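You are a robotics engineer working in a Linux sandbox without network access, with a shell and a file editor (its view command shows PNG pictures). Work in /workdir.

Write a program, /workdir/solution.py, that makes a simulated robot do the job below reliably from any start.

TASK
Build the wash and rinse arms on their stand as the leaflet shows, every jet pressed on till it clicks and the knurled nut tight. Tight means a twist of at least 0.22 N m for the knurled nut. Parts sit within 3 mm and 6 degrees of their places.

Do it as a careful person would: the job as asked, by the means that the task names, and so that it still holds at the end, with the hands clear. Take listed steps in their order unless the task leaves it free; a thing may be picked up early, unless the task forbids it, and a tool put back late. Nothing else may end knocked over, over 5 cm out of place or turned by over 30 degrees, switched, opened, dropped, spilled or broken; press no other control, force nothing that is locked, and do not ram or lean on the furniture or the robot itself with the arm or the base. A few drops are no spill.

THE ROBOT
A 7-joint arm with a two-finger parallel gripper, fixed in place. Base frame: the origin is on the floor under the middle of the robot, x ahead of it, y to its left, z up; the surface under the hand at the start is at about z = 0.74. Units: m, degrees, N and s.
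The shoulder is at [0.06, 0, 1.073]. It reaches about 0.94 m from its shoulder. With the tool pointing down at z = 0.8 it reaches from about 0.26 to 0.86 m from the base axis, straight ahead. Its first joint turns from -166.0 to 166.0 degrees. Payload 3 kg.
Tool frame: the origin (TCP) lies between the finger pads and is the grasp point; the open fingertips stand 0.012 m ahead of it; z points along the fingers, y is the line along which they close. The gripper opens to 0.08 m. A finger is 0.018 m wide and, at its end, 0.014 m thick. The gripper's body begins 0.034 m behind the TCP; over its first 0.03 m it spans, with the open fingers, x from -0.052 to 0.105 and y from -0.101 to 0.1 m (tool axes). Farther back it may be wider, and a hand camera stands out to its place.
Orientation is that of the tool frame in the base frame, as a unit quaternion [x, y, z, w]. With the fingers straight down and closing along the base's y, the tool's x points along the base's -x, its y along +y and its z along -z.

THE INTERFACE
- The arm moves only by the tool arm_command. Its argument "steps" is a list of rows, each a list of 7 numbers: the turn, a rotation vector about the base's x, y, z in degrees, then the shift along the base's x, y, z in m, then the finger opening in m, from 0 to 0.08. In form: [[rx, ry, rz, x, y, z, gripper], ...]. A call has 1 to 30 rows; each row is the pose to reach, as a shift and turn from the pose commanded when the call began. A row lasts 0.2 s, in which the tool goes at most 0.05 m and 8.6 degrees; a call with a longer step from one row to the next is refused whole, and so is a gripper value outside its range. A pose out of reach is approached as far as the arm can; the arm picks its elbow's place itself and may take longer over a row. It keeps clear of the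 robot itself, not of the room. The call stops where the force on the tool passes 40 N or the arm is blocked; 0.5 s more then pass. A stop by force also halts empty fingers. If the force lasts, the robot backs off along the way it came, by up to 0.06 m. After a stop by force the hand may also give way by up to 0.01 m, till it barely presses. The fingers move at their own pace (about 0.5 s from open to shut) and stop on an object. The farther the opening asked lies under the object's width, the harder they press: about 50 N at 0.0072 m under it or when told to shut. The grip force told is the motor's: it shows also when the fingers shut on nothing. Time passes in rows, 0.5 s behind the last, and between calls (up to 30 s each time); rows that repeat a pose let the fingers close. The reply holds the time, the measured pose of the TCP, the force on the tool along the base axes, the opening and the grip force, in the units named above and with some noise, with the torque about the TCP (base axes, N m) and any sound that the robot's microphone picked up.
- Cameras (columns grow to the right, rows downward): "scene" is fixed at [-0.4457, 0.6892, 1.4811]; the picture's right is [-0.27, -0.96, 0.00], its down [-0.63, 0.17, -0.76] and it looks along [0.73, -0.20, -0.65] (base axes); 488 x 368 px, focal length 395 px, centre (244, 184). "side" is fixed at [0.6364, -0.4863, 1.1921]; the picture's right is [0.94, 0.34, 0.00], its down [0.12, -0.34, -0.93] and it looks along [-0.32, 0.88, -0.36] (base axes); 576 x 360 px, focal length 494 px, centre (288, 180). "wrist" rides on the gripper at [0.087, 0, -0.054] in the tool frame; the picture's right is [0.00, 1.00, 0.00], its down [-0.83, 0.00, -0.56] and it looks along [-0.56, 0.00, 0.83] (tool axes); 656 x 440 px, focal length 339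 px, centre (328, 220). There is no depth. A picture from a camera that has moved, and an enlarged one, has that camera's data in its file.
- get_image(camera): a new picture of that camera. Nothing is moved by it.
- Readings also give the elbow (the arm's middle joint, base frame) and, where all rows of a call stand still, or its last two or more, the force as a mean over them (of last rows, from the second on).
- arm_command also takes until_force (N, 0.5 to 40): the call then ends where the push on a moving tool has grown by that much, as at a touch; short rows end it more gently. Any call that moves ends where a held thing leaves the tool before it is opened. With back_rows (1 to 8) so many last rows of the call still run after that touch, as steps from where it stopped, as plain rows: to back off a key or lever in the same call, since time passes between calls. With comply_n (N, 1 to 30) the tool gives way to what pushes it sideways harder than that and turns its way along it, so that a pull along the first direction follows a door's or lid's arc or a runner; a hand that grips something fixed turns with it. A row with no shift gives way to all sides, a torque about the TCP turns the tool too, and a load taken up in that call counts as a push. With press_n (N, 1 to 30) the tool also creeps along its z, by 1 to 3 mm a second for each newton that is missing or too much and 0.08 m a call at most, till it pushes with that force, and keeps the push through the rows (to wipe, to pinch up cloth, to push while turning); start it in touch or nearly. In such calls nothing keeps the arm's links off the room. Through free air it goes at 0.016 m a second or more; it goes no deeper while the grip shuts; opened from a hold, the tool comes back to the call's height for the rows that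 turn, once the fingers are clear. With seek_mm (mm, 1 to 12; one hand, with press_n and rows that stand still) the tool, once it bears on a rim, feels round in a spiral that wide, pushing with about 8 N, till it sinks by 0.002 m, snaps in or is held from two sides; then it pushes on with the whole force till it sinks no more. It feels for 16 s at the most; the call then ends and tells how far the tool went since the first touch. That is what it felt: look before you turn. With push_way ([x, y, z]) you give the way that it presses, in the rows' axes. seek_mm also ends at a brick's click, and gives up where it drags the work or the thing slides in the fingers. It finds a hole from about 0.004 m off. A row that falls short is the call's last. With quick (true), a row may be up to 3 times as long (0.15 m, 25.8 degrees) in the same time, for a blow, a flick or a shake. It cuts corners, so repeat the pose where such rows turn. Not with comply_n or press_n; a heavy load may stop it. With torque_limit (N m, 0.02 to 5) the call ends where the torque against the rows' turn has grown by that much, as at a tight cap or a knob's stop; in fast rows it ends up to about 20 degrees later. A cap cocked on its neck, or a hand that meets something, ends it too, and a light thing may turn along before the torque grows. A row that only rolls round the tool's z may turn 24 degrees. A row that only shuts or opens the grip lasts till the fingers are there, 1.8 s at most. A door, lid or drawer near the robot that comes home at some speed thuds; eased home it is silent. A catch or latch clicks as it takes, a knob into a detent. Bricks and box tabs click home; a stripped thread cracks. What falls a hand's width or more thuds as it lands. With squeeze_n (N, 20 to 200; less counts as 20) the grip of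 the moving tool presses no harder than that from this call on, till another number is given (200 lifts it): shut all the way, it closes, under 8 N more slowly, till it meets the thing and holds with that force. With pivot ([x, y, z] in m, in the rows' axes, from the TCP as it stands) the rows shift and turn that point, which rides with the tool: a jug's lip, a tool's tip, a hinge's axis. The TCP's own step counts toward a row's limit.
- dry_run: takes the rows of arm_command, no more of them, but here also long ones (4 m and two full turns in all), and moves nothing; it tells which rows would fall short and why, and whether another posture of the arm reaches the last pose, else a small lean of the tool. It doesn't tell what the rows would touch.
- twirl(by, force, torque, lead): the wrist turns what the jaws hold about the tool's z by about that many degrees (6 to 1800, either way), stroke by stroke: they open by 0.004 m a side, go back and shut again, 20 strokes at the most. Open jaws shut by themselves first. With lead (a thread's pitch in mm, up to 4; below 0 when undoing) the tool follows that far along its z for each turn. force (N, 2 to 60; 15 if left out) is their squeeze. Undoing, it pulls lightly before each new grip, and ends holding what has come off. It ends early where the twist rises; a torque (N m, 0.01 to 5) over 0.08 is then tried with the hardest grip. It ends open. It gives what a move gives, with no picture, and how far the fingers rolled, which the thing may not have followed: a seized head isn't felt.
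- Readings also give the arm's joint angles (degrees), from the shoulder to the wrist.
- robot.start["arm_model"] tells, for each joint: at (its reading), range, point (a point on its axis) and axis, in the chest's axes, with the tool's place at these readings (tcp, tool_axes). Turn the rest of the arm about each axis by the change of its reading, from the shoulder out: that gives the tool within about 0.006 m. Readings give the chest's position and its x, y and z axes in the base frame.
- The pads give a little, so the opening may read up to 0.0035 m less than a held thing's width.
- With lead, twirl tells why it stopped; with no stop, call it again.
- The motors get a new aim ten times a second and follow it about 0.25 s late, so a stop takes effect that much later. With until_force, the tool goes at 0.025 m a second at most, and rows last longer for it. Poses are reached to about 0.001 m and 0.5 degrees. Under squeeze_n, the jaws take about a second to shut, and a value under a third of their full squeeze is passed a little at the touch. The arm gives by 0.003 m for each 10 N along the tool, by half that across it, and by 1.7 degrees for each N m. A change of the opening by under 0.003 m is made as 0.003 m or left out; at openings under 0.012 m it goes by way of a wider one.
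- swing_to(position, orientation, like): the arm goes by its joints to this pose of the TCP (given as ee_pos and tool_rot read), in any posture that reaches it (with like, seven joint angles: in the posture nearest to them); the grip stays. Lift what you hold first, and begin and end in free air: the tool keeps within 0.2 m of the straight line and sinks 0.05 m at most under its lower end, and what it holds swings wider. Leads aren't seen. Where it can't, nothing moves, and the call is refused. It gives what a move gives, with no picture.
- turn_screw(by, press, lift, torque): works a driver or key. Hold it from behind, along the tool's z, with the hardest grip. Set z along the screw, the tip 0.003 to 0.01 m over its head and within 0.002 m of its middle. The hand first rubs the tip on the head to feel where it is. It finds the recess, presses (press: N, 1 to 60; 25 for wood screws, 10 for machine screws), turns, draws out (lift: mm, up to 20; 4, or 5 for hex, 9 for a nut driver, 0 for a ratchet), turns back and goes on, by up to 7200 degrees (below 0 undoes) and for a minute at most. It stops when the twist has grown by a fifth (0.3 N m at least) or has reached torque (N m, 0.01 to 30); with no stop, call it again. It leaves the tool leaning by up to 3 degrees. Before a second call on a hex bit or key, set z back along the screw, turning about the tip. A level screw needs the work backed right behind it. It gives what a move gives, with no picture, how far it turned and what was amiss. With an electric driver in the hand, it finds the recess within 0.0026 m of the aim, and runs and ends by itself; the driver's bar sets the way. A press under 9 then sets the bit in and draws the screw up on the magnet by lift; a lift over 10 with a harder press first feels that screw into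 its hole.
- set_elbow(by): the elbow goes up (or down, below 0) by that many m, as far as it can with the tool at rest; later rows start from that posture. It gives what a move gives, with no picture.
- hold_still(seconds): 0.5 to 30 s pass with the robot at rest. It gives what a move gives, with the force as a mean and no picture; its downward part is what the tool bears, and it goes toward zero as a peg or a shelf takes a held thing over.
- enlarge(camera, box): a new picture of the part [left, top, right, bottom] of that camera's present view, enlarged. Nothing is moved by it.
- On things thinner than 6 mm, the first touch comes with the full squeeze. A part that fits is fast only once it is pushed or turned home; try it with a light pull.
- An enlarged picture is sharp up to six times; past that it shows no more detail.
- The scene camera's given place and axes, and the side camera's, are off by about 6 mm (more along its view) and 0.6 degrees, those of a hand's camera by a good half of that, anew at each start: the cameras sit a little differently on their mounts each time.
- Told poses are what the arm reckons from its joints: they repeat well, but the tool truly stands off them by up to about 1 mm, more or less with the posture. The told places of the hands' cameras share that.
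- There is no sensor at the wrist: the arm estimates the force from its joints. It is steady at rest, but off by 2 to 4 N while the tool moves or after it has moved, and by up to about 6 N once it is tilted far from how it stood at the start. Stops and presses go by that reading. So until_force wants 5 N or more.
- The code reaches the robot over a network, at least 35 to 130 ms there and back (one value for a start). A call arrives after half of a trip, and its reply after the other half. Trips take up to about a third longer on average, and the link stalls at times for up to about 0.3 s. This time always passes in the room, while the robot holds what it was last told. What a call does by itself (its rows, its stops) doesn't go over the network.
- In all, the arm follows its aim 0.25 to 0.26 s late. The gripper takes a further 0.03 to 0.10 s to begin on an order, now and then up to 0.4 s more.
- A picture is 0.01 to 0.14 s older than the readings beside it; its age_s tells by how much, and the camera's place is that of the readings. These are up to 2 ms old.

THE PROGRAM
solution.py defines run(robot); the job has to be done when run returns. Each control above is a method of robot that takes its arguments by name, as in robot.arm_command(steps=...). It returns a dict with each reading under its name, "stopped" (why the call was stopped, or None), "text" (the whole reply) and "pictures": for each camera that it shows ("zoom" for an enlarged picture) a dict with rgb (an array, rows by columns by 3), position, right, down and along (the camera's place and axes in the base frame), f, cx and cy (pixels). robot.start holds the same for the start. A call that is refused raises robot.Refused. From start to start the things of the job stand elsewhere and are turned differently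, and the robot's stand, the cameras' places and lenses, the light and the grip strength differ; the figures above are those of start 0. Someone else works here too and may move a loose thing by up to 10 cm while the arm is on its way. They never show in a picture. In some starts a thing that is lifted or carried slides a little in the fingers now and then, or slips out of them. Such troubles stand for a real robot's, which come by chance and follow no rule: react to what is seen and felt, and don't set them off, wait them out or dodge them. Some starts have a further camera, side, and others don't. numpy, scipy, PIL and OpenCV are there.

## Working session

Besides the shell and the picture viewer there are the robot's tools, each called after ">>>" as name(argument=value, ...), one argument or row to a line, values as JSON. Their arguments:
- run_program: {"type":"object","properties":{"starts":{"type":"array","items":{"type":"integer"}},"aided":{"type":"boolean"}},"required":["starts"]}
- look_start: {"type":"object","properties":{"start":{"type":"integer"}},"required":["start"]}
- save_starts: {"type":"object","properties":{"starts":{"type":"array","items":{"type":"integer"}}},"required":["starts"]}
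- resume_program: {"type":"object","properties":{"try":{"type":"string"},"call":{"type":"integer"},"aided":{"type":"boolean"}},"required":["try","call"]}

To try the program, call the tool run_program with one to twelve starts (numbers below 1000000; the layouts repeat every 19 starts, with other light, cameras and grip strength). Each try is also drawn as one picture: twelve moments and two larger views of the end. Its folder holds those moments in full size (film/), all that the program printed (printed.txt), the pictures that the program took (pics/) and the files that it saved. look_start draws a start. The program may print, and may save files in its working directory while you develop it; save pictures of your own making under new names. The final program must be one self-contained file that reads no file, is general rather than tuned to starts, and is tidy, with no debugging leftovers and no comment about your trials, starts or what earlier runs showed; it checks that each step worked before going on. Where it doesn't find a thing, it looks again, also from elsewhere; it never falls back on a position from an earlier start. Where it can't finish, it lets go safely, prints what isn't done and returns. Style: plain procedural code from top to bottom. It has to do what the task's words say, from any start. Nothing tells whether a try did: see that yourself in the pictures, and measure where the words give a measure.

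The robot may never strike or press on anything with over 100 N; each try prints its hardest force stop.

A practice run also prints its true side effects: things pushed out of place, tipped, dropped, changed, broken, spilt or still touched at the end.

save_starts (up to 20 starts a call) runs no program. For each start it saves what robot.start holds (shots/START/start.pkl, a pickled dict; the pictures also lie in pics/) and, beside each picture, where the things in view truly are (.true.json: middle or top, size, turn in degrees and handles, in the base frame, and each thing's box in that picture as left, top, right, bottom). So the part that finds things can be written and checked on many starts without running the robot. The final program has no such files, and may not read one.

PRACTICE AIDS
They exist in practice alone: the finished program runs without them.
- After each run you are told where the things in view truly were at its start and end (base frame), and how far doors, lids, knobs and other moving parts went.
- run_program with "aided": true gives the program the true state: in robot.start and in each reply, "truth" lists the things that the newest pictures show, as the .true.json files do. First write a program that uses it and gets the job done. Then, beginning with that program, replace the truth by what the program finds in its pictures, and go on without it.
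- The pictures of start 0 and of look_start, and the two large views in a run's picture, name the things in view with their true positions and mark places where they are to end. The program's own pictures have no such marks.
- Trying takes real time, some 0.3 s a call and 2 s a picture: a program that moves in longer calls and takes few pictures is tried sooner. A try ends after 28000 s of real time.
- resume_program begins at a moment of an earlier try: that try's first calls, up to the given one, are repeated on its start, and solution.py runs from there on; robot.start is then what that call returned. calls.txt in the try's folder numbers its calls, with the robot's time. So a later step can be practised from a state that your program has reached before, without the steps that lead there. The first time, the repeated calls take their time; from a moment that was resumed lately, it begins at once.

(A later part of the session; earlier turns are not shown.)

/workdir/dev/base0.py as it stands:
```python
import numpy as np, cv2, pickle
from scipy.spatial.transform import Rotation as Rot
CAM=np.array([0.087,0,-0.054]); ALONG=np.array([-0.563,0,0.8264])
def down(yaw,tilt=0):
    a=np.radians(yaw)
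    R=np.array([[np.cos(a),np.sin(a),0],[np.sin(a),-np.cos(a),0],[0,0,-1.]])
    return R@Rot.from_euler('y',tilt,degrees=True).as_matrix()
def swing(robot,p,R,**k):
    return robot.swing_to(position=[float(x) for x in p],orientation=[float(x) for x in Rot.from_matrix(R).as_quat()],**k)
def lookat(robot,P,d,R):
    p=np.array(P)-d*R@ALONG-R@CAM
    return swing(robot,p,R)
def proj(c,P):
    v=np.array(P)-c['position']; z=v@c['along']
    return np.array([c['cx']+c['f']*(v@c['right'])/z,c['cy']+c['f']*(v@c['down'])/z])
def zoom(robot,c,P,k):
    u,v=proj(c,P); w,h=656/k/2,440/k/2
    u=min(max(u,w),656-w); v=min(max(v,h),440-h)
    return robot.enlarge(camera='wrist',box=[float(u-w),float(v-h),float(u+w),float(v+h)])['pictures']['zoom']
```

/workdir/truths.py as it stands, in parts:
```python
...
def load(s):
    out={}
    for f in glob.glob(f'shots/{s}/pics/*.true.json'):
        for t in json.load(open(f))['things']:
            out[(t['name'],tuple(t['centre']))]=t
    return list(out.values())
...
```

View /workdir/tmp/a.png

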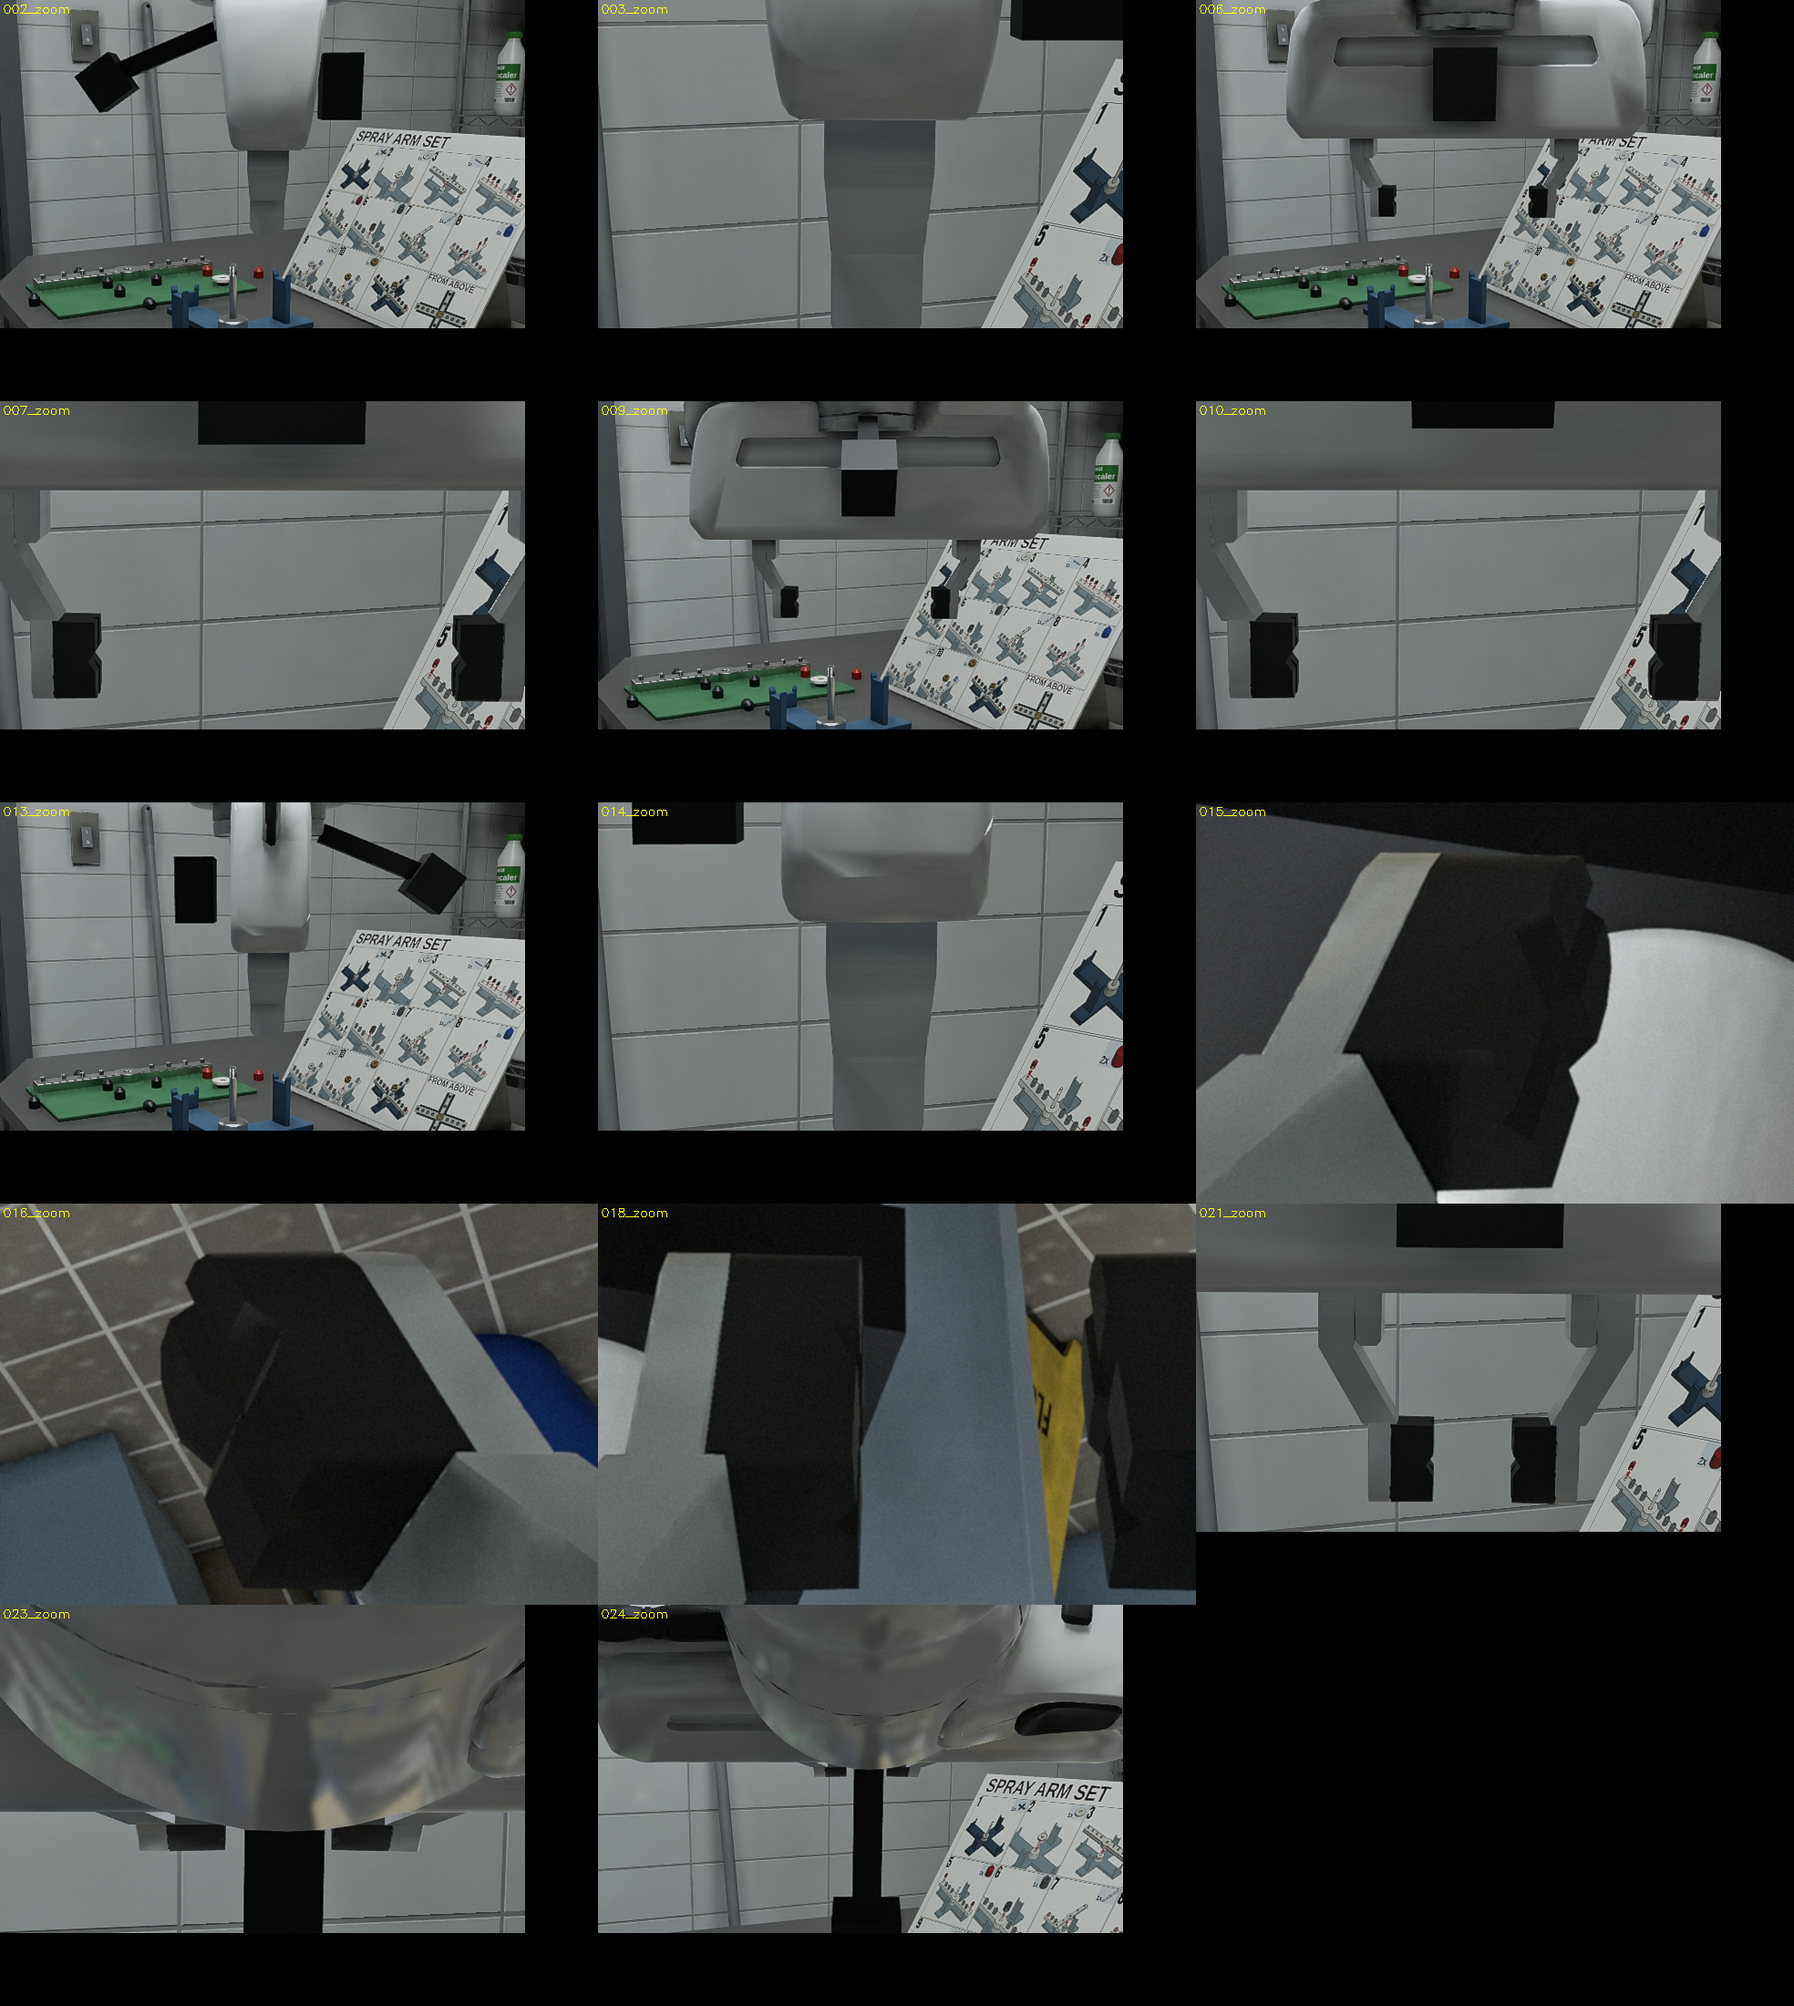

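```bash
cd /workdir; cat > dev/util.py <<'E'
import json,cv2,numpy as np
def loadpic(f):
    f=f[:-4] if f.endswith('.png') else f
    c=json.load(open(f+'.json'))
    for k in ('position','right','down','along'): c[k]=np.array(c[k])
    c['rgb']=cv2.imread(f+'.png')[...,::-1].copy()
    return c
def proj(c,P):
    v=np.array(P)-c['position']; z=v@c['along']
    return np.stack([c['cx']+c['f']*(v@c['right'])/z,c['cy']+c['f']*(v@c['down'])/z],-1)
def rect(c,O,ex,ey,xr,yr,res,step=0.01,grid=True):
    xs=np.arange(xr[0],xr[1],res); ys=np.arange(yr[0],yr[1],res)
    P=np.array(O)+xs[None,:,None]*np.array(ex)+ys[:,None,None]*np.array(ey)
    uv=(proj(c,P)-0.5).astype(np.float32)
    im=cv2.remap(c['rgb'][...,::-1].copy(),uv[...,0],uv[...,1],cv2.INTER_CUBIC)
    if grid:
        o=im.copy()
        for g in np.arange(np.ceil(xr[0]/step),xr[1]/step):
            u=int(round((g*step-xr[0])/res)); cv2.line(o,(u,0),(u,9999),(0,0,255) if g==0 else (0,255,255),1); cv2.putText(im,'%g'%round(g*step*1e3,1),(u+1,10),0,.35,(0,0,255)); cv2.putText(o,'%g'%round(g*step*1e3,1),(u+1,10),0,.35,(0,0,255))
        for g in np.arange(np.ceil(yr[0]/step),yr[1]/step):
            u=int(round((g*step-yr[0])/res)); cv2.line(o,(0,u),(9999,u),(0,0,255) if g==0 else (0,255,255),1); cv2.putText(im,'%g'%round(g*step*1e3,1),(1,u-1),0,.35,(0,0,255)); cv2.putText(o,'%g'%round(g*step*1e3,1),(1,u-1),0,.35,(0,0,255))
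        im=cv2.addWeighted(im,.7,o,.3,0)
    return im
E
python3 - <<'E'
import sys; sys.path.insert(0,'dev')
from util import *
from scipy.spatial.transform import Rotation as Rot
c=loadpic('runs/005_start2/pics/002_zoom'); R=Rot.from_quat([-0.12, 0.993, 0.002, 0.001]).as_matrix()
a=rect(c,[0.5002, -0.0507, 0.9997],R[:,0],R[:,2],(-.08,.13),(-.12,.03),.00025)
c=loadpic('runs/005_start2/pics/006_zoom'); R=Rot.from_quat([0.618, 0.786, 0.0, 0.001]).as_matrix()
b=rect(c,[0.5, -0.05, 1.0002],R[:,1],R[:,2],(-.12,.12),(-.12,.03),.00025)
cv2.imwrite('tmp/a.png',np.hstack([a,b]))
E
```

```text
(no output)
```

View /workdir/tmp/a.png

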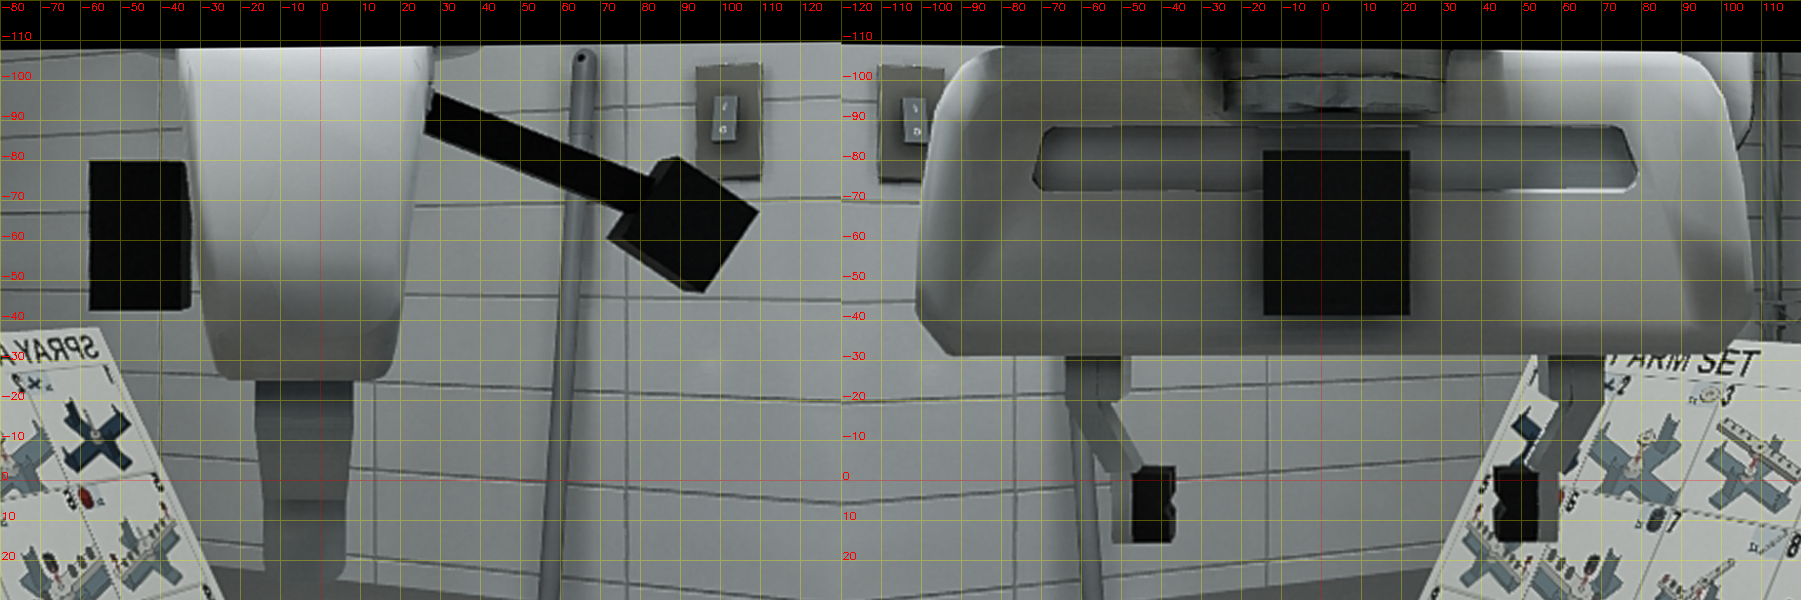

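```bash
cd /workdir; cat > dev/x4.py <<'E'
def run(robot):
    T=robot.start['truth']
    T=T['things'] if isinstance(T,dict) else T
    st=[t for t in T if 'stand' in t['name']][0]
    S=np.array(st['centre']); S[2]=.74; A=st['yaw']; a=np.radians(A); ex=np.array([np.cos(a),np.sin(a),0]); ey=np.array([-np.sin(a),np.cos(a),0]); ez=np.array([0,0,1.])
    log=[]
    def shot(P,d,yaw,tilt,zs,tag):
        az=np.degrees(np.arctan2(P[1],P[0]-.06))
        j7=(az+180-yaw+209)%360-209
        try: r=lookat(robot,P,d,down(yaw,tilt))
        except robot.Refused as e: print('refused',e); return
        r=robot.hold_still(seconds=0.5)
        g=robot.get_image(camera='wrist'); c=g['pictures']['wrist']
        log.append((tag,{k:v for k,v in r.items() if k!='pictures'},c,[zoom(robot,c,Q,k) for Q,k in zs],g.get('truth')))
    P=S+0.03*ez
    for d,yaw,tilt in ((.27,-90,0),(.3,-90,34),(.25,-150,10),(.25,-30,10),(.28,-180,-10),(.28,0,-10),(.35,-90,15),(.22,-90,10),(.28,60,10)):
        shot(P,d,A+yaw,tilt,[(S+.05*ez,2.5)],'stand')
    for t in T:
        if 'arm' in t['name'] and 'stand' not in t['name']:
            P=np.array(t['centre']); az=np.degrees(np.arctan2(P[1],P[0]-.06))
            b=np.radians(t['yaw']); e=np.array([np.cos(b),np.sin(b),0])
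            for yaw,tilt in ((90,30),(90,-15),(-90,-15)):
                shot(P,.25,t['yaw']+yaw,tilt,[(P,4),(P+.09*e,3),(P-.09*e,3)],t['name'])
    pickle.dump(log,open('calib.pkl','wb'))
    print(log[0][-1])
E
cat dev/base0.py dev/x4.py > solution.py
```

```text
(no output)
```

>>> run_program(
  starts=[3],
  aided=true,
)

```text
start 3: the program ran to its end; ended at 67 s after 72 calls; force stops 0; side effects: none; picture: runs/006_start3/film.png
truly, at the start (base frame, m): spray arm stand middle [0.413, 0.404, 0.792], turned -45.0 degrees; thrust washer middle [0.332, 0.658, 0.758], turned -45.0 degrees; long wash arm middle [0.158, 0.655, 0.76], turned 45.0 degrees; spacer bush middle [0.705, 0.293, 0.759], turned -28.0 degrees; short rinse arm middle [0.655, 0.158, 0.758], turned 45.0 degrees; thrust washer middle [0.658, 0.332, 0.758], turned -45.0 degrees; black wash jet middle [0.165, 0.534, 0.757], turned -52.0 degrees; black wash jet middle [0.245, 0.606, 0.757], turned 143.0 degrees; black wash jet middle [0.294, 0.576, 0.757], turned 33.0 degrees; black wash jet middle [0.189, 0.431, 0.749], turned 47.0 degrees; black wash jet middle [0.19, 0.497, 0.757], turned 23.0 degrees; black wash jet middle [0.192, 0.558, 0.757], turned 118.0 degrees; red drive jet middle [0.299, 0.725, 0.757], turned 126.0 degrees; red drive jet middle [0.351, 0.756, 0.749], turned -7.0 degrees; blue rinse jet middle [0.704, 0.13, 0.748], turned -120.0 degrees; blue rinse jet middle [0.484, 0.104, 0.756], turned -18.0 degrees
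truly, at the end (base frame, m): spray arm stand middle [0.413, 0.404, 0.792], turned -45.0 degrees; thrust washer middle [0.332, 0.658, 0.758], turned -45.0 degrees; long wash arm middle [0.158, 0.655, 0.76], turned 45.0 degrees; spacer bush middle [0.705, 0.293, 0.759], turned -28.0 degrees; short rinse arm middle [0.655, 0.158, 0.758], turned 45.0 degrees; thrust washer middle [0.658, 0.332, 0.758], turned -45.0 degrees; black wash jet middle [0.165, 0.534, 0.757], turned -52.0 degrees; black wash jet middle [0.245, 0.606, 0.757], turned 143.0 degrees; black wash jet middle [0.294, 0.576, 0.757], turned 33.0 degrees; black wash jet middle [0.189, 0.431, 0.749], turned 47.0 degrees; black wash jet middle [0.19, 0.497, 0.757], turned 23.0 degrees; black wash jet middle [0.192, 0.558, 0.757], turned 118.0 degrees; red drive jet middle [0.299, 0.725, 0.757], turned 126.0 degrees; red drive jet middle [0.351, 0.756, 0.749], turned -7.0 degrees; blue rinse jet middle [0.704, 0.13, 0.748], turned -120.0 degrees; blue rinse jet middle [0.484, 0.104, 0.756], turned -18.0 degrees
[{'name': 'spray arm stand', 'centre': [0.413, 0.404, 0.792], 'size': [0.29, 0.24, 0.104], 'yaw': -45.0, 'tilt': 0, 'foot_top_z': [0.74, 0.844]}, {'name': 'thrust washer', 'centre': [0.332, 0.658, 0.758], 'size': [0.036, 0.034, 0.005], 'yaw': -45.0, 'tilt': 0, 'foot_top_z': [0.756, 0.761]}, {'name': 'long wash arm', 'centre': [0.158, 0.655, 0.76], 'size': [0.324, 0.046, 0.024], 'yaw': 45.0, 'tilt': 0, 'foot_top_z': [0.748, 0.772]}, {'name': 'spacer bush', 'centre': [0.705, 0.293, 0.759], 'size': [0.026, 0.025, 0.022], 'yaw': -28.0, 'tilt': 0, 'foot_top_z': [0.748, 0.77]}, {'name': 'short rinse arm', 'centre': [0.655, 0.158, 0.758], 'size': [0.244, 0.036, 0.021], 'yaw': 45.0, 'tilt': 0, 'foot_top_z':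 [0.748, 0.769]}, {'name': 'thrust washer', 'centre': [0.658, 0.332, 0.758], 'size': [0.036, 0.034, 0.005], 'yaw': -45.0, 'tilt': 0, 'foot_top_z': [0.756, 0.761]}, {'name': 'black wash jet', 'centre': [0.165, 0.534, 0.757], 'size': [0.018, 0.018, 0.019], 'yaw': -52.0, 'tilt': 0, 'foot_top_z': [0.748, 0.767]}, {'name': 'black wash jet', 'centre': [0.245, 0.606, 0.757], 'size': [0.018, 0.018, 0.019], 'yaw': 143.0, 'tilt': 0, 'foot_top_z': [0.748, 0.767]}, {'name': 'black wash jet', 'centre': [0.294, 0.576, 0.757], 'size': [0.018, 0.018, 0.019], 'yaw': 33.0, 'tilt': 0, 'foot_top_z': [0.748, 0.767]}, {'name': 'black wash jet', 'centre': [0.189, 0.431, 0.749], 'size': [0.018, 0.018, 0.019], 'yaw': 47.0, 'tilt': 90, 'foot_top_z': [0.738, 0.76]}, {'name': 'black wash jet', 'centre': [0.19, 0.497, 0.757], 'size': [0.018, 0.018, 0.019], 'yaw': 23.0, 'tilt': 0, 'foot_top_z': [0.748, 0.767]}, {'name': 'black wash jet', 'centre': [0.192, 0.558, 0.757], 'size': [0.018, 0.018, 0.019], 'yaw': 118.0, 'tilt': 0, 'foot_top_z': [0.748, 0.767]}, {'name': 'red drive jet', 'centre': [0.299, 0.725, 0.757], 'size': [0.018, 0.018, 0.019], 'yaw': 126.0, 'tilt': 0, 'foot_top_z': [0.748, 0.767]}, {'name': 'red drive jet', 'centre': [0.351, 0.756, 0.749], 'size': [0.018, 0.018, 0.019], 'yaw': -7.0, 'tilt': 0, 'foot_top_z': [0.74, 0.759]}, {'name': 'blue rinse jet', 'centre': [0.704, 0.13, 0.748], 'size': [0.016, 0.016, 0.019], 'yaw': -120.0, 'tilt': 90, 'foot_top_z': [0.737, 0.759]}, {'name': 'blue rinse jet', 'centre': [0.484, 0.104, 0.756], 'size': [0.016, 0.016, 0.019], 'yaw': -18.0, 'tilt': 90, 'foot_top_z': [0.748, 0.764]}]
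```

```bash
cd /workdir; ls runs/006_start3 runs/006_start3/*/ | head -30; grep refused runs/006_start3/printed.txt
```

```text
runs/006_start3:
calib.pkl
calls.txt
film
film.png
pics
printed.txt
solution.py

runs/006_start3/film/:
00_0s.png
01_5s.png
02_12s.png
03_18s.png
04_23s.png
05_29s.png
06_41s.png
07_46s.png
08_51s.png
09_57s.png
10_66s.png
11_67s.png

runs/006_start3/pics/:
000_scene.json
000_scene.png
000_side.json
000_side.png
000_wrist.json
000_wrist.png
```

```bash
cd /workdir; cat > dev/ba_sift.py <<'E'
import sys; sys.path.insert(0,'dev')
from util import *
import pickle
from scipy.spatial.transform import Rotation as Rot
from scipy.optimize import least_squares
log=pickle.load(open('runs/006_start3/calib.pkl','rb'))
V=[l[2] for l in log]
for l in log: 
    R=Rot.from_quat(l[1]['tool_rot']).as_matrix(); c=l[2]
    print(l[0],l[1]['ee_pos'],l[1]['joint angles'],np.round(R.T@(c['position']-l[1]['ee_pos']),4),np.round(R.T@c['along'],4),c['f'])
sift=cv2.SIFT_create(contrastThreshold=0.02,enable_precise_upscale=True)
F=[sift.detectAndCompute(cv2.cvtColor(c['rgb'],cv2.COLOR_RGB2GRAY),None) for c in V]
def rays(c,uv,x):
    Rc=np.stack([c['right'],c['down'],c['along']],1)
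    u,_,vt=np.linalg.svd(Rc);Rc=u@vt
    n=np.c_[(uv[:,0]-c['cx'])/c['f'],(uv[:,1]-c['cy'])/c['f']]/(1+x[6])
    n=n*(1+x[7]*(n**2).sum(1,keepdims=True))
    d=np.c_[n,np.ones(len(n))]@(Rc@Rot.from_rotvec(x[3:6]).as_matrix()).T
    return c['position']+Rc@x[:3],d/np.linalg.norm(d,axis=1,keepdims=True)
def err(i,j,a,b,x):
    o1,d1=rays(V[i],a,x);o2,d2=rays(V[j],b,x)
    n=np.cross(d1,d2);nn=np.linalg.norm(n,axis=1)
    t1=np.einsum('ij,ij->i',np.cross(o2-o1,d2),n)/nn**2
    return n@(o2-o1)/nn/np.abs(t1)*339,t1,(o1+t1[:,None]*d1)
M=[]
bf=cv2.BFMatcher()
for i in range(len(V)):
  for j in range(i):
    m=[a for a,b in bf.knnMatch(F[i][1],F[j][1],k=2) if a.distance<.7*b.distance]
    if len(m)<5: continue
    a=np.array([F[i][0][k.queryIdx].pt for k in m])+.5;b=np.array([F[j][0][k.trainIdx].pt for k in m])+.5
    e,t,P=err(i,j,a,b,np.zeros(8)); ok=(abs(e)<10)&(t>.15)&(t<2)&(np.linalg.norm(a-b,axis=1)>5)
    if ok.sum()>4: M.append((i,j,a[ok],b[ok]))
print(sum(len(m[2]) for m in M),len(M))
for free in (6,8):
    f=lambda x:np.concatenate([err(*m,np.r_[x,np.zeros(8-free)])[0] for m in M])
    r=least_squares(f,np.zeros(free),loss='cauchy',f_scale=.4,x_scale=1e-3)
    print(np.round(r.x[:3]*1e3,2),np.round(np.degrees(r.x[3:6]),3),r.x[6:],np.median(abs(r.fun)))
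E
python3 dev/ba_sift.py
```

```text
stand [0.3666, 0.3578, 0.939] [29.2, -1.2, 20.2, 141.8, 0.7, 39.4, 4.1] [ 0.0858 -0.0006 -0.0534] [-0.5638 -0.0012  0.8259] 339.4
stand [0.4415, 0.4329, 0.9764] [45.9, 32.4, 2.7, 84.3, 0.4, 97.2, 3.5] [ 0.0857 -0.0007 -0.0535] [-0.5651 -0.0022  0.8251] 339.4
stand [0.3871, 0.4108, 0.9299] [61.1, 9.9, -11.9, 127.8, 14.9, 48.1, 53.9] [ 0.0856  0.0006 -0.0537] [-0.5642  0.001   0.8256] 339.4
stand [0.4196, 0.3782, 0.9298] [33.6, 10.1, 15.0, 127.5, -14.1, 49.4, -46.5] [ 0.0867 -0.0011 -0.0533] [-0.562  -0.0043  0.8271] 339.4
stand [0.3422, 0.4753, 0.9322] [-55.9, -28.6, 115.0, 123.0, 21.6, 49.1, 91.5] [ 0.086   0.0011 -0.0534] [-5.637e-01  1.000e-04  8.259e-01] 339.4
stand [0.4844, 0.333, 0.9325] [-41.2, 56.4, 84.0, 123.6, -53.9, 62.8, -63.6] [ 0.087  -0.0009 -0.0536] [-0.5608 -0.0023  0.828 ] 339.4
stand [0.3807, 0.3723, 1.0257] [0.1, 2.5, 49.2, 121.1, -0.6, 72.1, 4.6] [ 0.0859 -0.0006 -0.0535] [-0.5645 -0.0026  0.8254] 339.4
stand [0.4024, 0.3939, 0.9025] [19.2, 16.5, 30.1, 124.8, -9.6, 51.2, 10.7] [ 0.0853 -0.0006 -0.0536] [-0.5638 -0.0019  0.8259] 339.4
stand [0.4503, 0.4141, 0.9572] [-24.6, 32.3, 75.9, 124.6, -51.2, 49.6, -113.0] [ 0.0876  0.     -0.0533] [-0.5593  0.0012  0.8288] 339.4
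long wash arm [0.1793, 0.6338, 0.9192] [67.7, 23.2, 9.0, 115.0, 42.7, 33.3, 85.9] [ 0.0859  0.0008 -0.0536] [-0.5648  0.0034  0.8253] 339.4
long wash arm [0.0932, 0.7198, 0.8936] [121.3, 62.7, -53.1, 67.3, 34.8, 78.4, 118.7] [ 0.0861  0.0009 -0.0532] [-0.5634  0.0018  0.8262] 339.4
long wash arm [0.2225, 0.5907, 0.8939] [76.4, 22.5, -3.6, 117.9, 25.6, 35.4, -82.2] [ 0.0873 -0.001  -0.0532] [-0.5599 -0.002   0.8286] 339.4
short rinse arm [0.676, 0.1367, 0.9173] [22.9, 37.3, -21.4, 88.9, 35.1, 80.5, 34.5] [ 0.0859  0.0009 -0.0536] [-0.5637  0.0028  0.826 ] 339.4
short rinse arm [0.5903, 0.2225, 0.8913] [52.9, 20.3, -28.1, 125.4, -9.1, 32.4, 79.3] [ 0.086   0.0011 -0.0532] [-0.5642  0.0009  0.8256] 339.4
short rinse arm [0.7193, 0.0935, 0.891] [-7.3, 38.4, 15.5, 90.0, 2.3, 62.2, -130.4] [ 0.0872 -0.0007 -0.0536] [-0.5599 -0.0031  0.8285] 339.4
886 33
[ 0.6  -0.93 -4.05] [-0.388  0.077 -0.214] [] 0.2777529652274068
[ 0.59 -0.86 -3.69] [-0.375  0.078 -0.217] [-0.00133503  0.00061002] 0.28093143902091805
```

```bash
cd /workdir; cat > dev/t1.py <<'E'
import pickle,numpy as np
from scipy.spatial.transform import Rotation as Rot
np.set_printoptions(suppress=True,precision=2,linewidth=200)
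log=pickle.load(open('runs/006_start3/calib.pkl','rb'))
m=pickle.load(open('shots/3/start.pkl','rb'))['arm_model']
def fk(q):
    R=np.eye(3);t=np.zeros(3)
    for a,p,d in zip(m['axis'],m['point'],np.radians(np.array(q)-m['at'])):
        a=np.array(a)/np.linalg.norm(a);r=Rot.from_rotvec(a*d).as_matrix();t=t+R@(p-r@p);R=R@r
    return R@m['tcp']+t+[0,0,1.073],R@np.array(m['tool_axes']).T
print(m)
al=np.array([-0.5627,0,0.8267]);C=np.stack([[0,1,0],np.cross(al,[0,1,0]),al],1)
for l in log:
    R=Rot.from_quat(l[1]['tool_rot']).as_matrix(); c=l[2]
    Rc=np.stack([c['right'],c['down'],c['along']],1)@C.T
    pc=c['position']-Rc@[0.0866,0,-0.0535]
    p,Rf=fk(l[1]['joint angles'])
    print(np.array(l[1]['joint angles']).round(),'cam-ee',(pc-l[1]['ee_pos'])*1e3,Rot.from_matrix(Rc@R.T).as_rotvec(degrees=True),'fk-ee',(p-l[1]['ee_pos'])*1e3,Rot.from_matrix(Rf@R.T).as_rotvec(degrees=True),l[1]['chest position'])
E
python3 dev/t1.py
```

```text
{'at': [10.04, -21.85, 0.83, 138.99, 0.38, 62.9, 10.68], 'range': [[-164.0, 164.0], [-99.0, 99.0], [-164.0, 164.0], [6.0, 174.0], [-164.0, 164.0], [-33.0, 179.0], [-209.0, 119.0]], 'point': [[0.06, 0.0, 0.0], [0.06, 0.0, 0.0], [-0.0558, -0.0205, 0.2933], [0.0194, -0.006, 0.324], [0.3921, 0.0646, 0.2222], [0.3921, 0.0646, 0.2222], [0.4785, 0.0809, 0.1152]], 'axis': [[0.0, 0.0, 1.0], [-0.1743, 0.9847, 0.0], [-0.3665, -0.0649, 0.9282], [-0.1875, 0.9823, -0.0054], [0.8745, 0.1644, -0.4562], [-0.1845, 0.9828, 0.0006], [-0.0009, 0.0004, -1.0]], 'slides': [False, False, False, False, False, False, False], 'tcp': [0.4784, 0.0809, 0.0152], 'tool_axes': [[-1.0, 0.0008, 0.0009], [0.0008, 1.0, 0.0004], [-0.0009, 0.0004, -1.0]]}
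[ 29.  -1.  20. 142.   1.  39.   4.] cam-ee [1.08 0.19 0.01] [-0.02 -0.12  0.03] fk-ee [ 0.23 -0.26 -0.28] [-0.04  0.07  0.08] [0.0, -0.0001, 1.0732]
[46. 32.  3. 84.  0. 97.  4.] cam-ee [ 1.28  0.11 -0.4 ] [ 0.03 -0.21  0.05] fk-ee [ 0.16 -0.48 -0.15] [0.01 0.02 0.06] [0.0, -0.0001, 1.0732]
[ 61.  10. -12. 128.  15.  48.  54.] cam-ee [1.27 0.43 0.15] [ 0.01 -0.11  0.06] fk-ee [-0.29 -0.07  0.2 ] [-0.03  0.06  0.1 ] [0.0, -0.0001, 1.0732]
[ 34.  10.  15. 128. -14.  49. -46.] cam-ee [ 1.48  0.16 -0.21] [ 0.01 -0.23 -0.1 ] fk-ee [ 0.29 -0.1  -0.11] [ 0.05 -0.01 -0.1 ] [0.0, -0.0001, 1.0732]
[-56. -29. 115. 123.  22.  49.  92.] cam-ee [1.16 0.21 0.13] [ 0.03 -0.13 -0.11] fk-ee [ 0.38 -0.55  0.26] [ 0.04  0.06 -0.2 ] [0.0, -0.0001, 1.0732]
[-41.  56.  84. 124. -54.  63. -64.] cam-ee [ 1.1   0.34 -0.24] [ 0.03 -0.22 -0.02] fk-ee [ 0.26 -0.44  0.04] [-0.    0.02 -0.05] [0.0, -0.0001, 1.0732]
[  0.   2.  49. 121.  -1.  72.   5.] cam-ee [ 1.17  0.07 -0.05] [-0.02 -0.19 -0.02] fk-ee [-0.02 -0.26 -0.05] [-0.03  0.04  0.01] [0.0, -0.0001, 1.0732]
[ 19.  16.  30. 125. -10.  51.  11.] cam-ee [ 1.45  0.46 -0.04] [-0.03 -0.14  0.01] fk-ee [0.34 0.17 0.24] [ 0.03  0.   -0.02] [0.0, -0.0001, 1.0732]
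[ -25.   32.   76.  125.  -51.   50. -113.] cam-ee [ 1.29  0.21 -0.35] [-0.   -0.23  0.03] fk-ee [-0.02 -0.21  0.08] [-0.   -0.04  0.1 ] [0.0, -0.0001, 1.0732]
[ 68.  23.   9. 115.  43.  33.  86.] cam-ee [ 1.44  0.13 -0.13] [ 0.04 -0.24 -0.03] fk-ee [ 1.11 -0.14  0.71] [ 0.06 -0.12 -0.02] [0.0, -0.0001, 1.0732]
[121.  63. -53.  67.  35.  78. 119.] cam-ee [ 1.11  0.22 -0.08] [ 0.11 -0.17 -0.04] fk-ee [-0.85 -0.03  0.23] [0.08 0.06 0.09] [0.0, -0.0001, 1.0732]
[ 76.  22.  -4. 118.  26.  35. -82.] cam-ee [ 1.22  0.25 -0.75] [-0.   -0.27  0.01] fk-ee [ 0.02 -0.25 -0.79] [-0.03 -0.01 -0.03] [0.0, -0.0001, 1.0732]
[ 23.  37. -21.  89.  35.  80.  34.] cam-ee [ 1.36  0.26 -0.24] [ 0.07 -0.17 -0.05] fk-ee [0.17 0.52 0.73] [ 0.08 -0.08  0.12] [0.0, -0.0001, 1.0732]
[ 53.  20. -28. 125.  -9.  32.  79.] cam-ee [1.34 0.34 0.07] [-0.02 -0.13  0.  ] fk-ee [ 0.43 -0.23  0.64] [-0.04  0.    0.04] [0.0, -0.0001, 1.0732]
[  -7.   38.   16.   90.    2.   62. -130.] cam-ee [ 1.16  0.14 -0.42] [-0.04 -0.24 -0.11] fk-ee [0.13 0.23 0.41] [ 0.   -0.06 -0.03] [0.0, -0.0001, 1.0732]
```

```bash
cd /workdir; cat >> dev/t1.py <<'E'
from scipy.optimize import least_squares
def res(x):
    o=[]
    for l in log:
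        R=Rot.from_quat(l[1]['tool_rot']).as_matrix(); c=l[2]
        Rc=np.stack([c['right'],c['down'],c['along']],1)
        Rm=Rot.from_rotvec(x[:3]).as_matrix()@R@C@Rot.from_rotvec(x[3:6]).as_matrix()
        Rt=Rot.from_rotvec(x[:3]).as_matrix().T@Rc@(C@Rot.from_rotvec(x[3:6]).as_matrix()).T
        o.append(np.r_[Rot.from_matrix(Rc@Rm.T).as_rotvec(degrees=True),1e3*(c['position']-l[1]['ee_pos']-Rt@x[6:9]-x[9:12])])
    return np.array(o)
r=least_squares(lambda x:res(x).ravel(),np.zeros(12),x_scale=1e-3)
print(np.degrees(r.x[:6]),r.x[6:]*1e3); print(res(r.x))
np.set_printoptions(precision=5);print(C@Rot.from_rotvec(r.x[3:6]).as_matrix())
E
python3 dev/t1.py | tail -19
```

```text
[-0.   -0.19 -0.01  0.04 -0.01  0.  ] [ 86.57   0.04 -53.55   1.07   0.23  -0.22]
[[ 0.01  0.05  0.04 -0.15 -0.04  0.03]
 [ 0.06 -0.04  0.06 -0.07 -0.13 -0.28]
 [ 0.    0.04  0.07 -0.03  0.18  0.13]
 [ 0.05 -0.02 -0.09  0.2  -0.06  0.08]
 [ 0.01  0.03 -0.09 -0.05 -0.04  0.12]
 [ 0.05  0.    0.   -0.09  0.12  0.21]
 [ 0.01 -0.02 -0.01 -0.13 -0.17  0.01]
 [ 0.    0.03  0.02  0.17  0.22  0.01]
 [-0.01 -0.01  0.04 -0.02 -0.    0.12]
 [ 0.02 -0.08 -0.02  0.06 -0.13 -0.03]
 [ 0.09 -0.01 -0.02 -0.07 -0.02 -0.09]
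 [ 0.02 -0.05  0.03  0.05  0.03 -0.29]
 [ 0.05 -0.01 -0.03 -0.02  0.01 -0.13]
 [-0.04  0.03  0.02  0.16  0.1   0.06]
 [-0.01 -0.02 -0.1  -0.   -0.08  0.04]]
[[-0.00008 -0.82707 -0.56216]
 [ 1.      -0.00003 -0.0001 ]
 [ 0.00007 -0.56216  0.82707]]
```

```bash
cd /workdir; cat >> dev/util.py <<'E'
from scipy.spatial.transform import Rotation as Rot
def corr(c,x):
    c=dict(c); Rc=np.stack([c['right'],c['down'],c['along']],1)
    c['position']=c['position']+Rc@x[:3]; Rc=Rc@Rot.from_rotvec(x[3:6]).as_matrix()
    c['right'],c['down'],c['along']=Rc.T
    return c
E
python3 - <<'E'
import sys; sys.path.insert(0,'dev')
from util import *
import pickle
log=pickle.load(open('runs/006_start3/calib.pkl','rb'))
x=np.r_[np.array([0.6,-0.93,-4.05])/1e3,np.radians([-0.388,0.077,-0.214])]
a=np.radians(-45);ex=np.array([np.cos(a),np.sin(a),0]); ey=np.array([-np.sin(a),np.cos(a),0]); ez=np.array([0,0,1.])
S=np.array([.413,.404,.74])
A=rect(corr(log[1][2],x),S+.008*ez,ex,ey,(-.16,.16),(-.13,.13),.0003)
B=rect(corr(log[4][3][0],x),S,ey,-ez,(-.11,.11),(-.12,.01),.0003)
C=rect(corr(log[0][2],x),S,ex,-ez,(-.16,.16),(-.12,.01),.0003)
H=max(A.shape[0],B.shape[0]+C.shape[0]);o=np.zeros((H,A.shape[1]+C.shape[1],3),np.uint8)
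o[:A.shape[0],:A.shape[1]]=A;o[:B.shape[0],A.shape[1]:A.shape[1]+B.shape[1]]=B;o[B.shape[0]:B.shape[0]+C.shape[0],A.shape[1]:]=C
cv2.imwrite('tmp/a.png',o)
E
```

```text
(no output)
```

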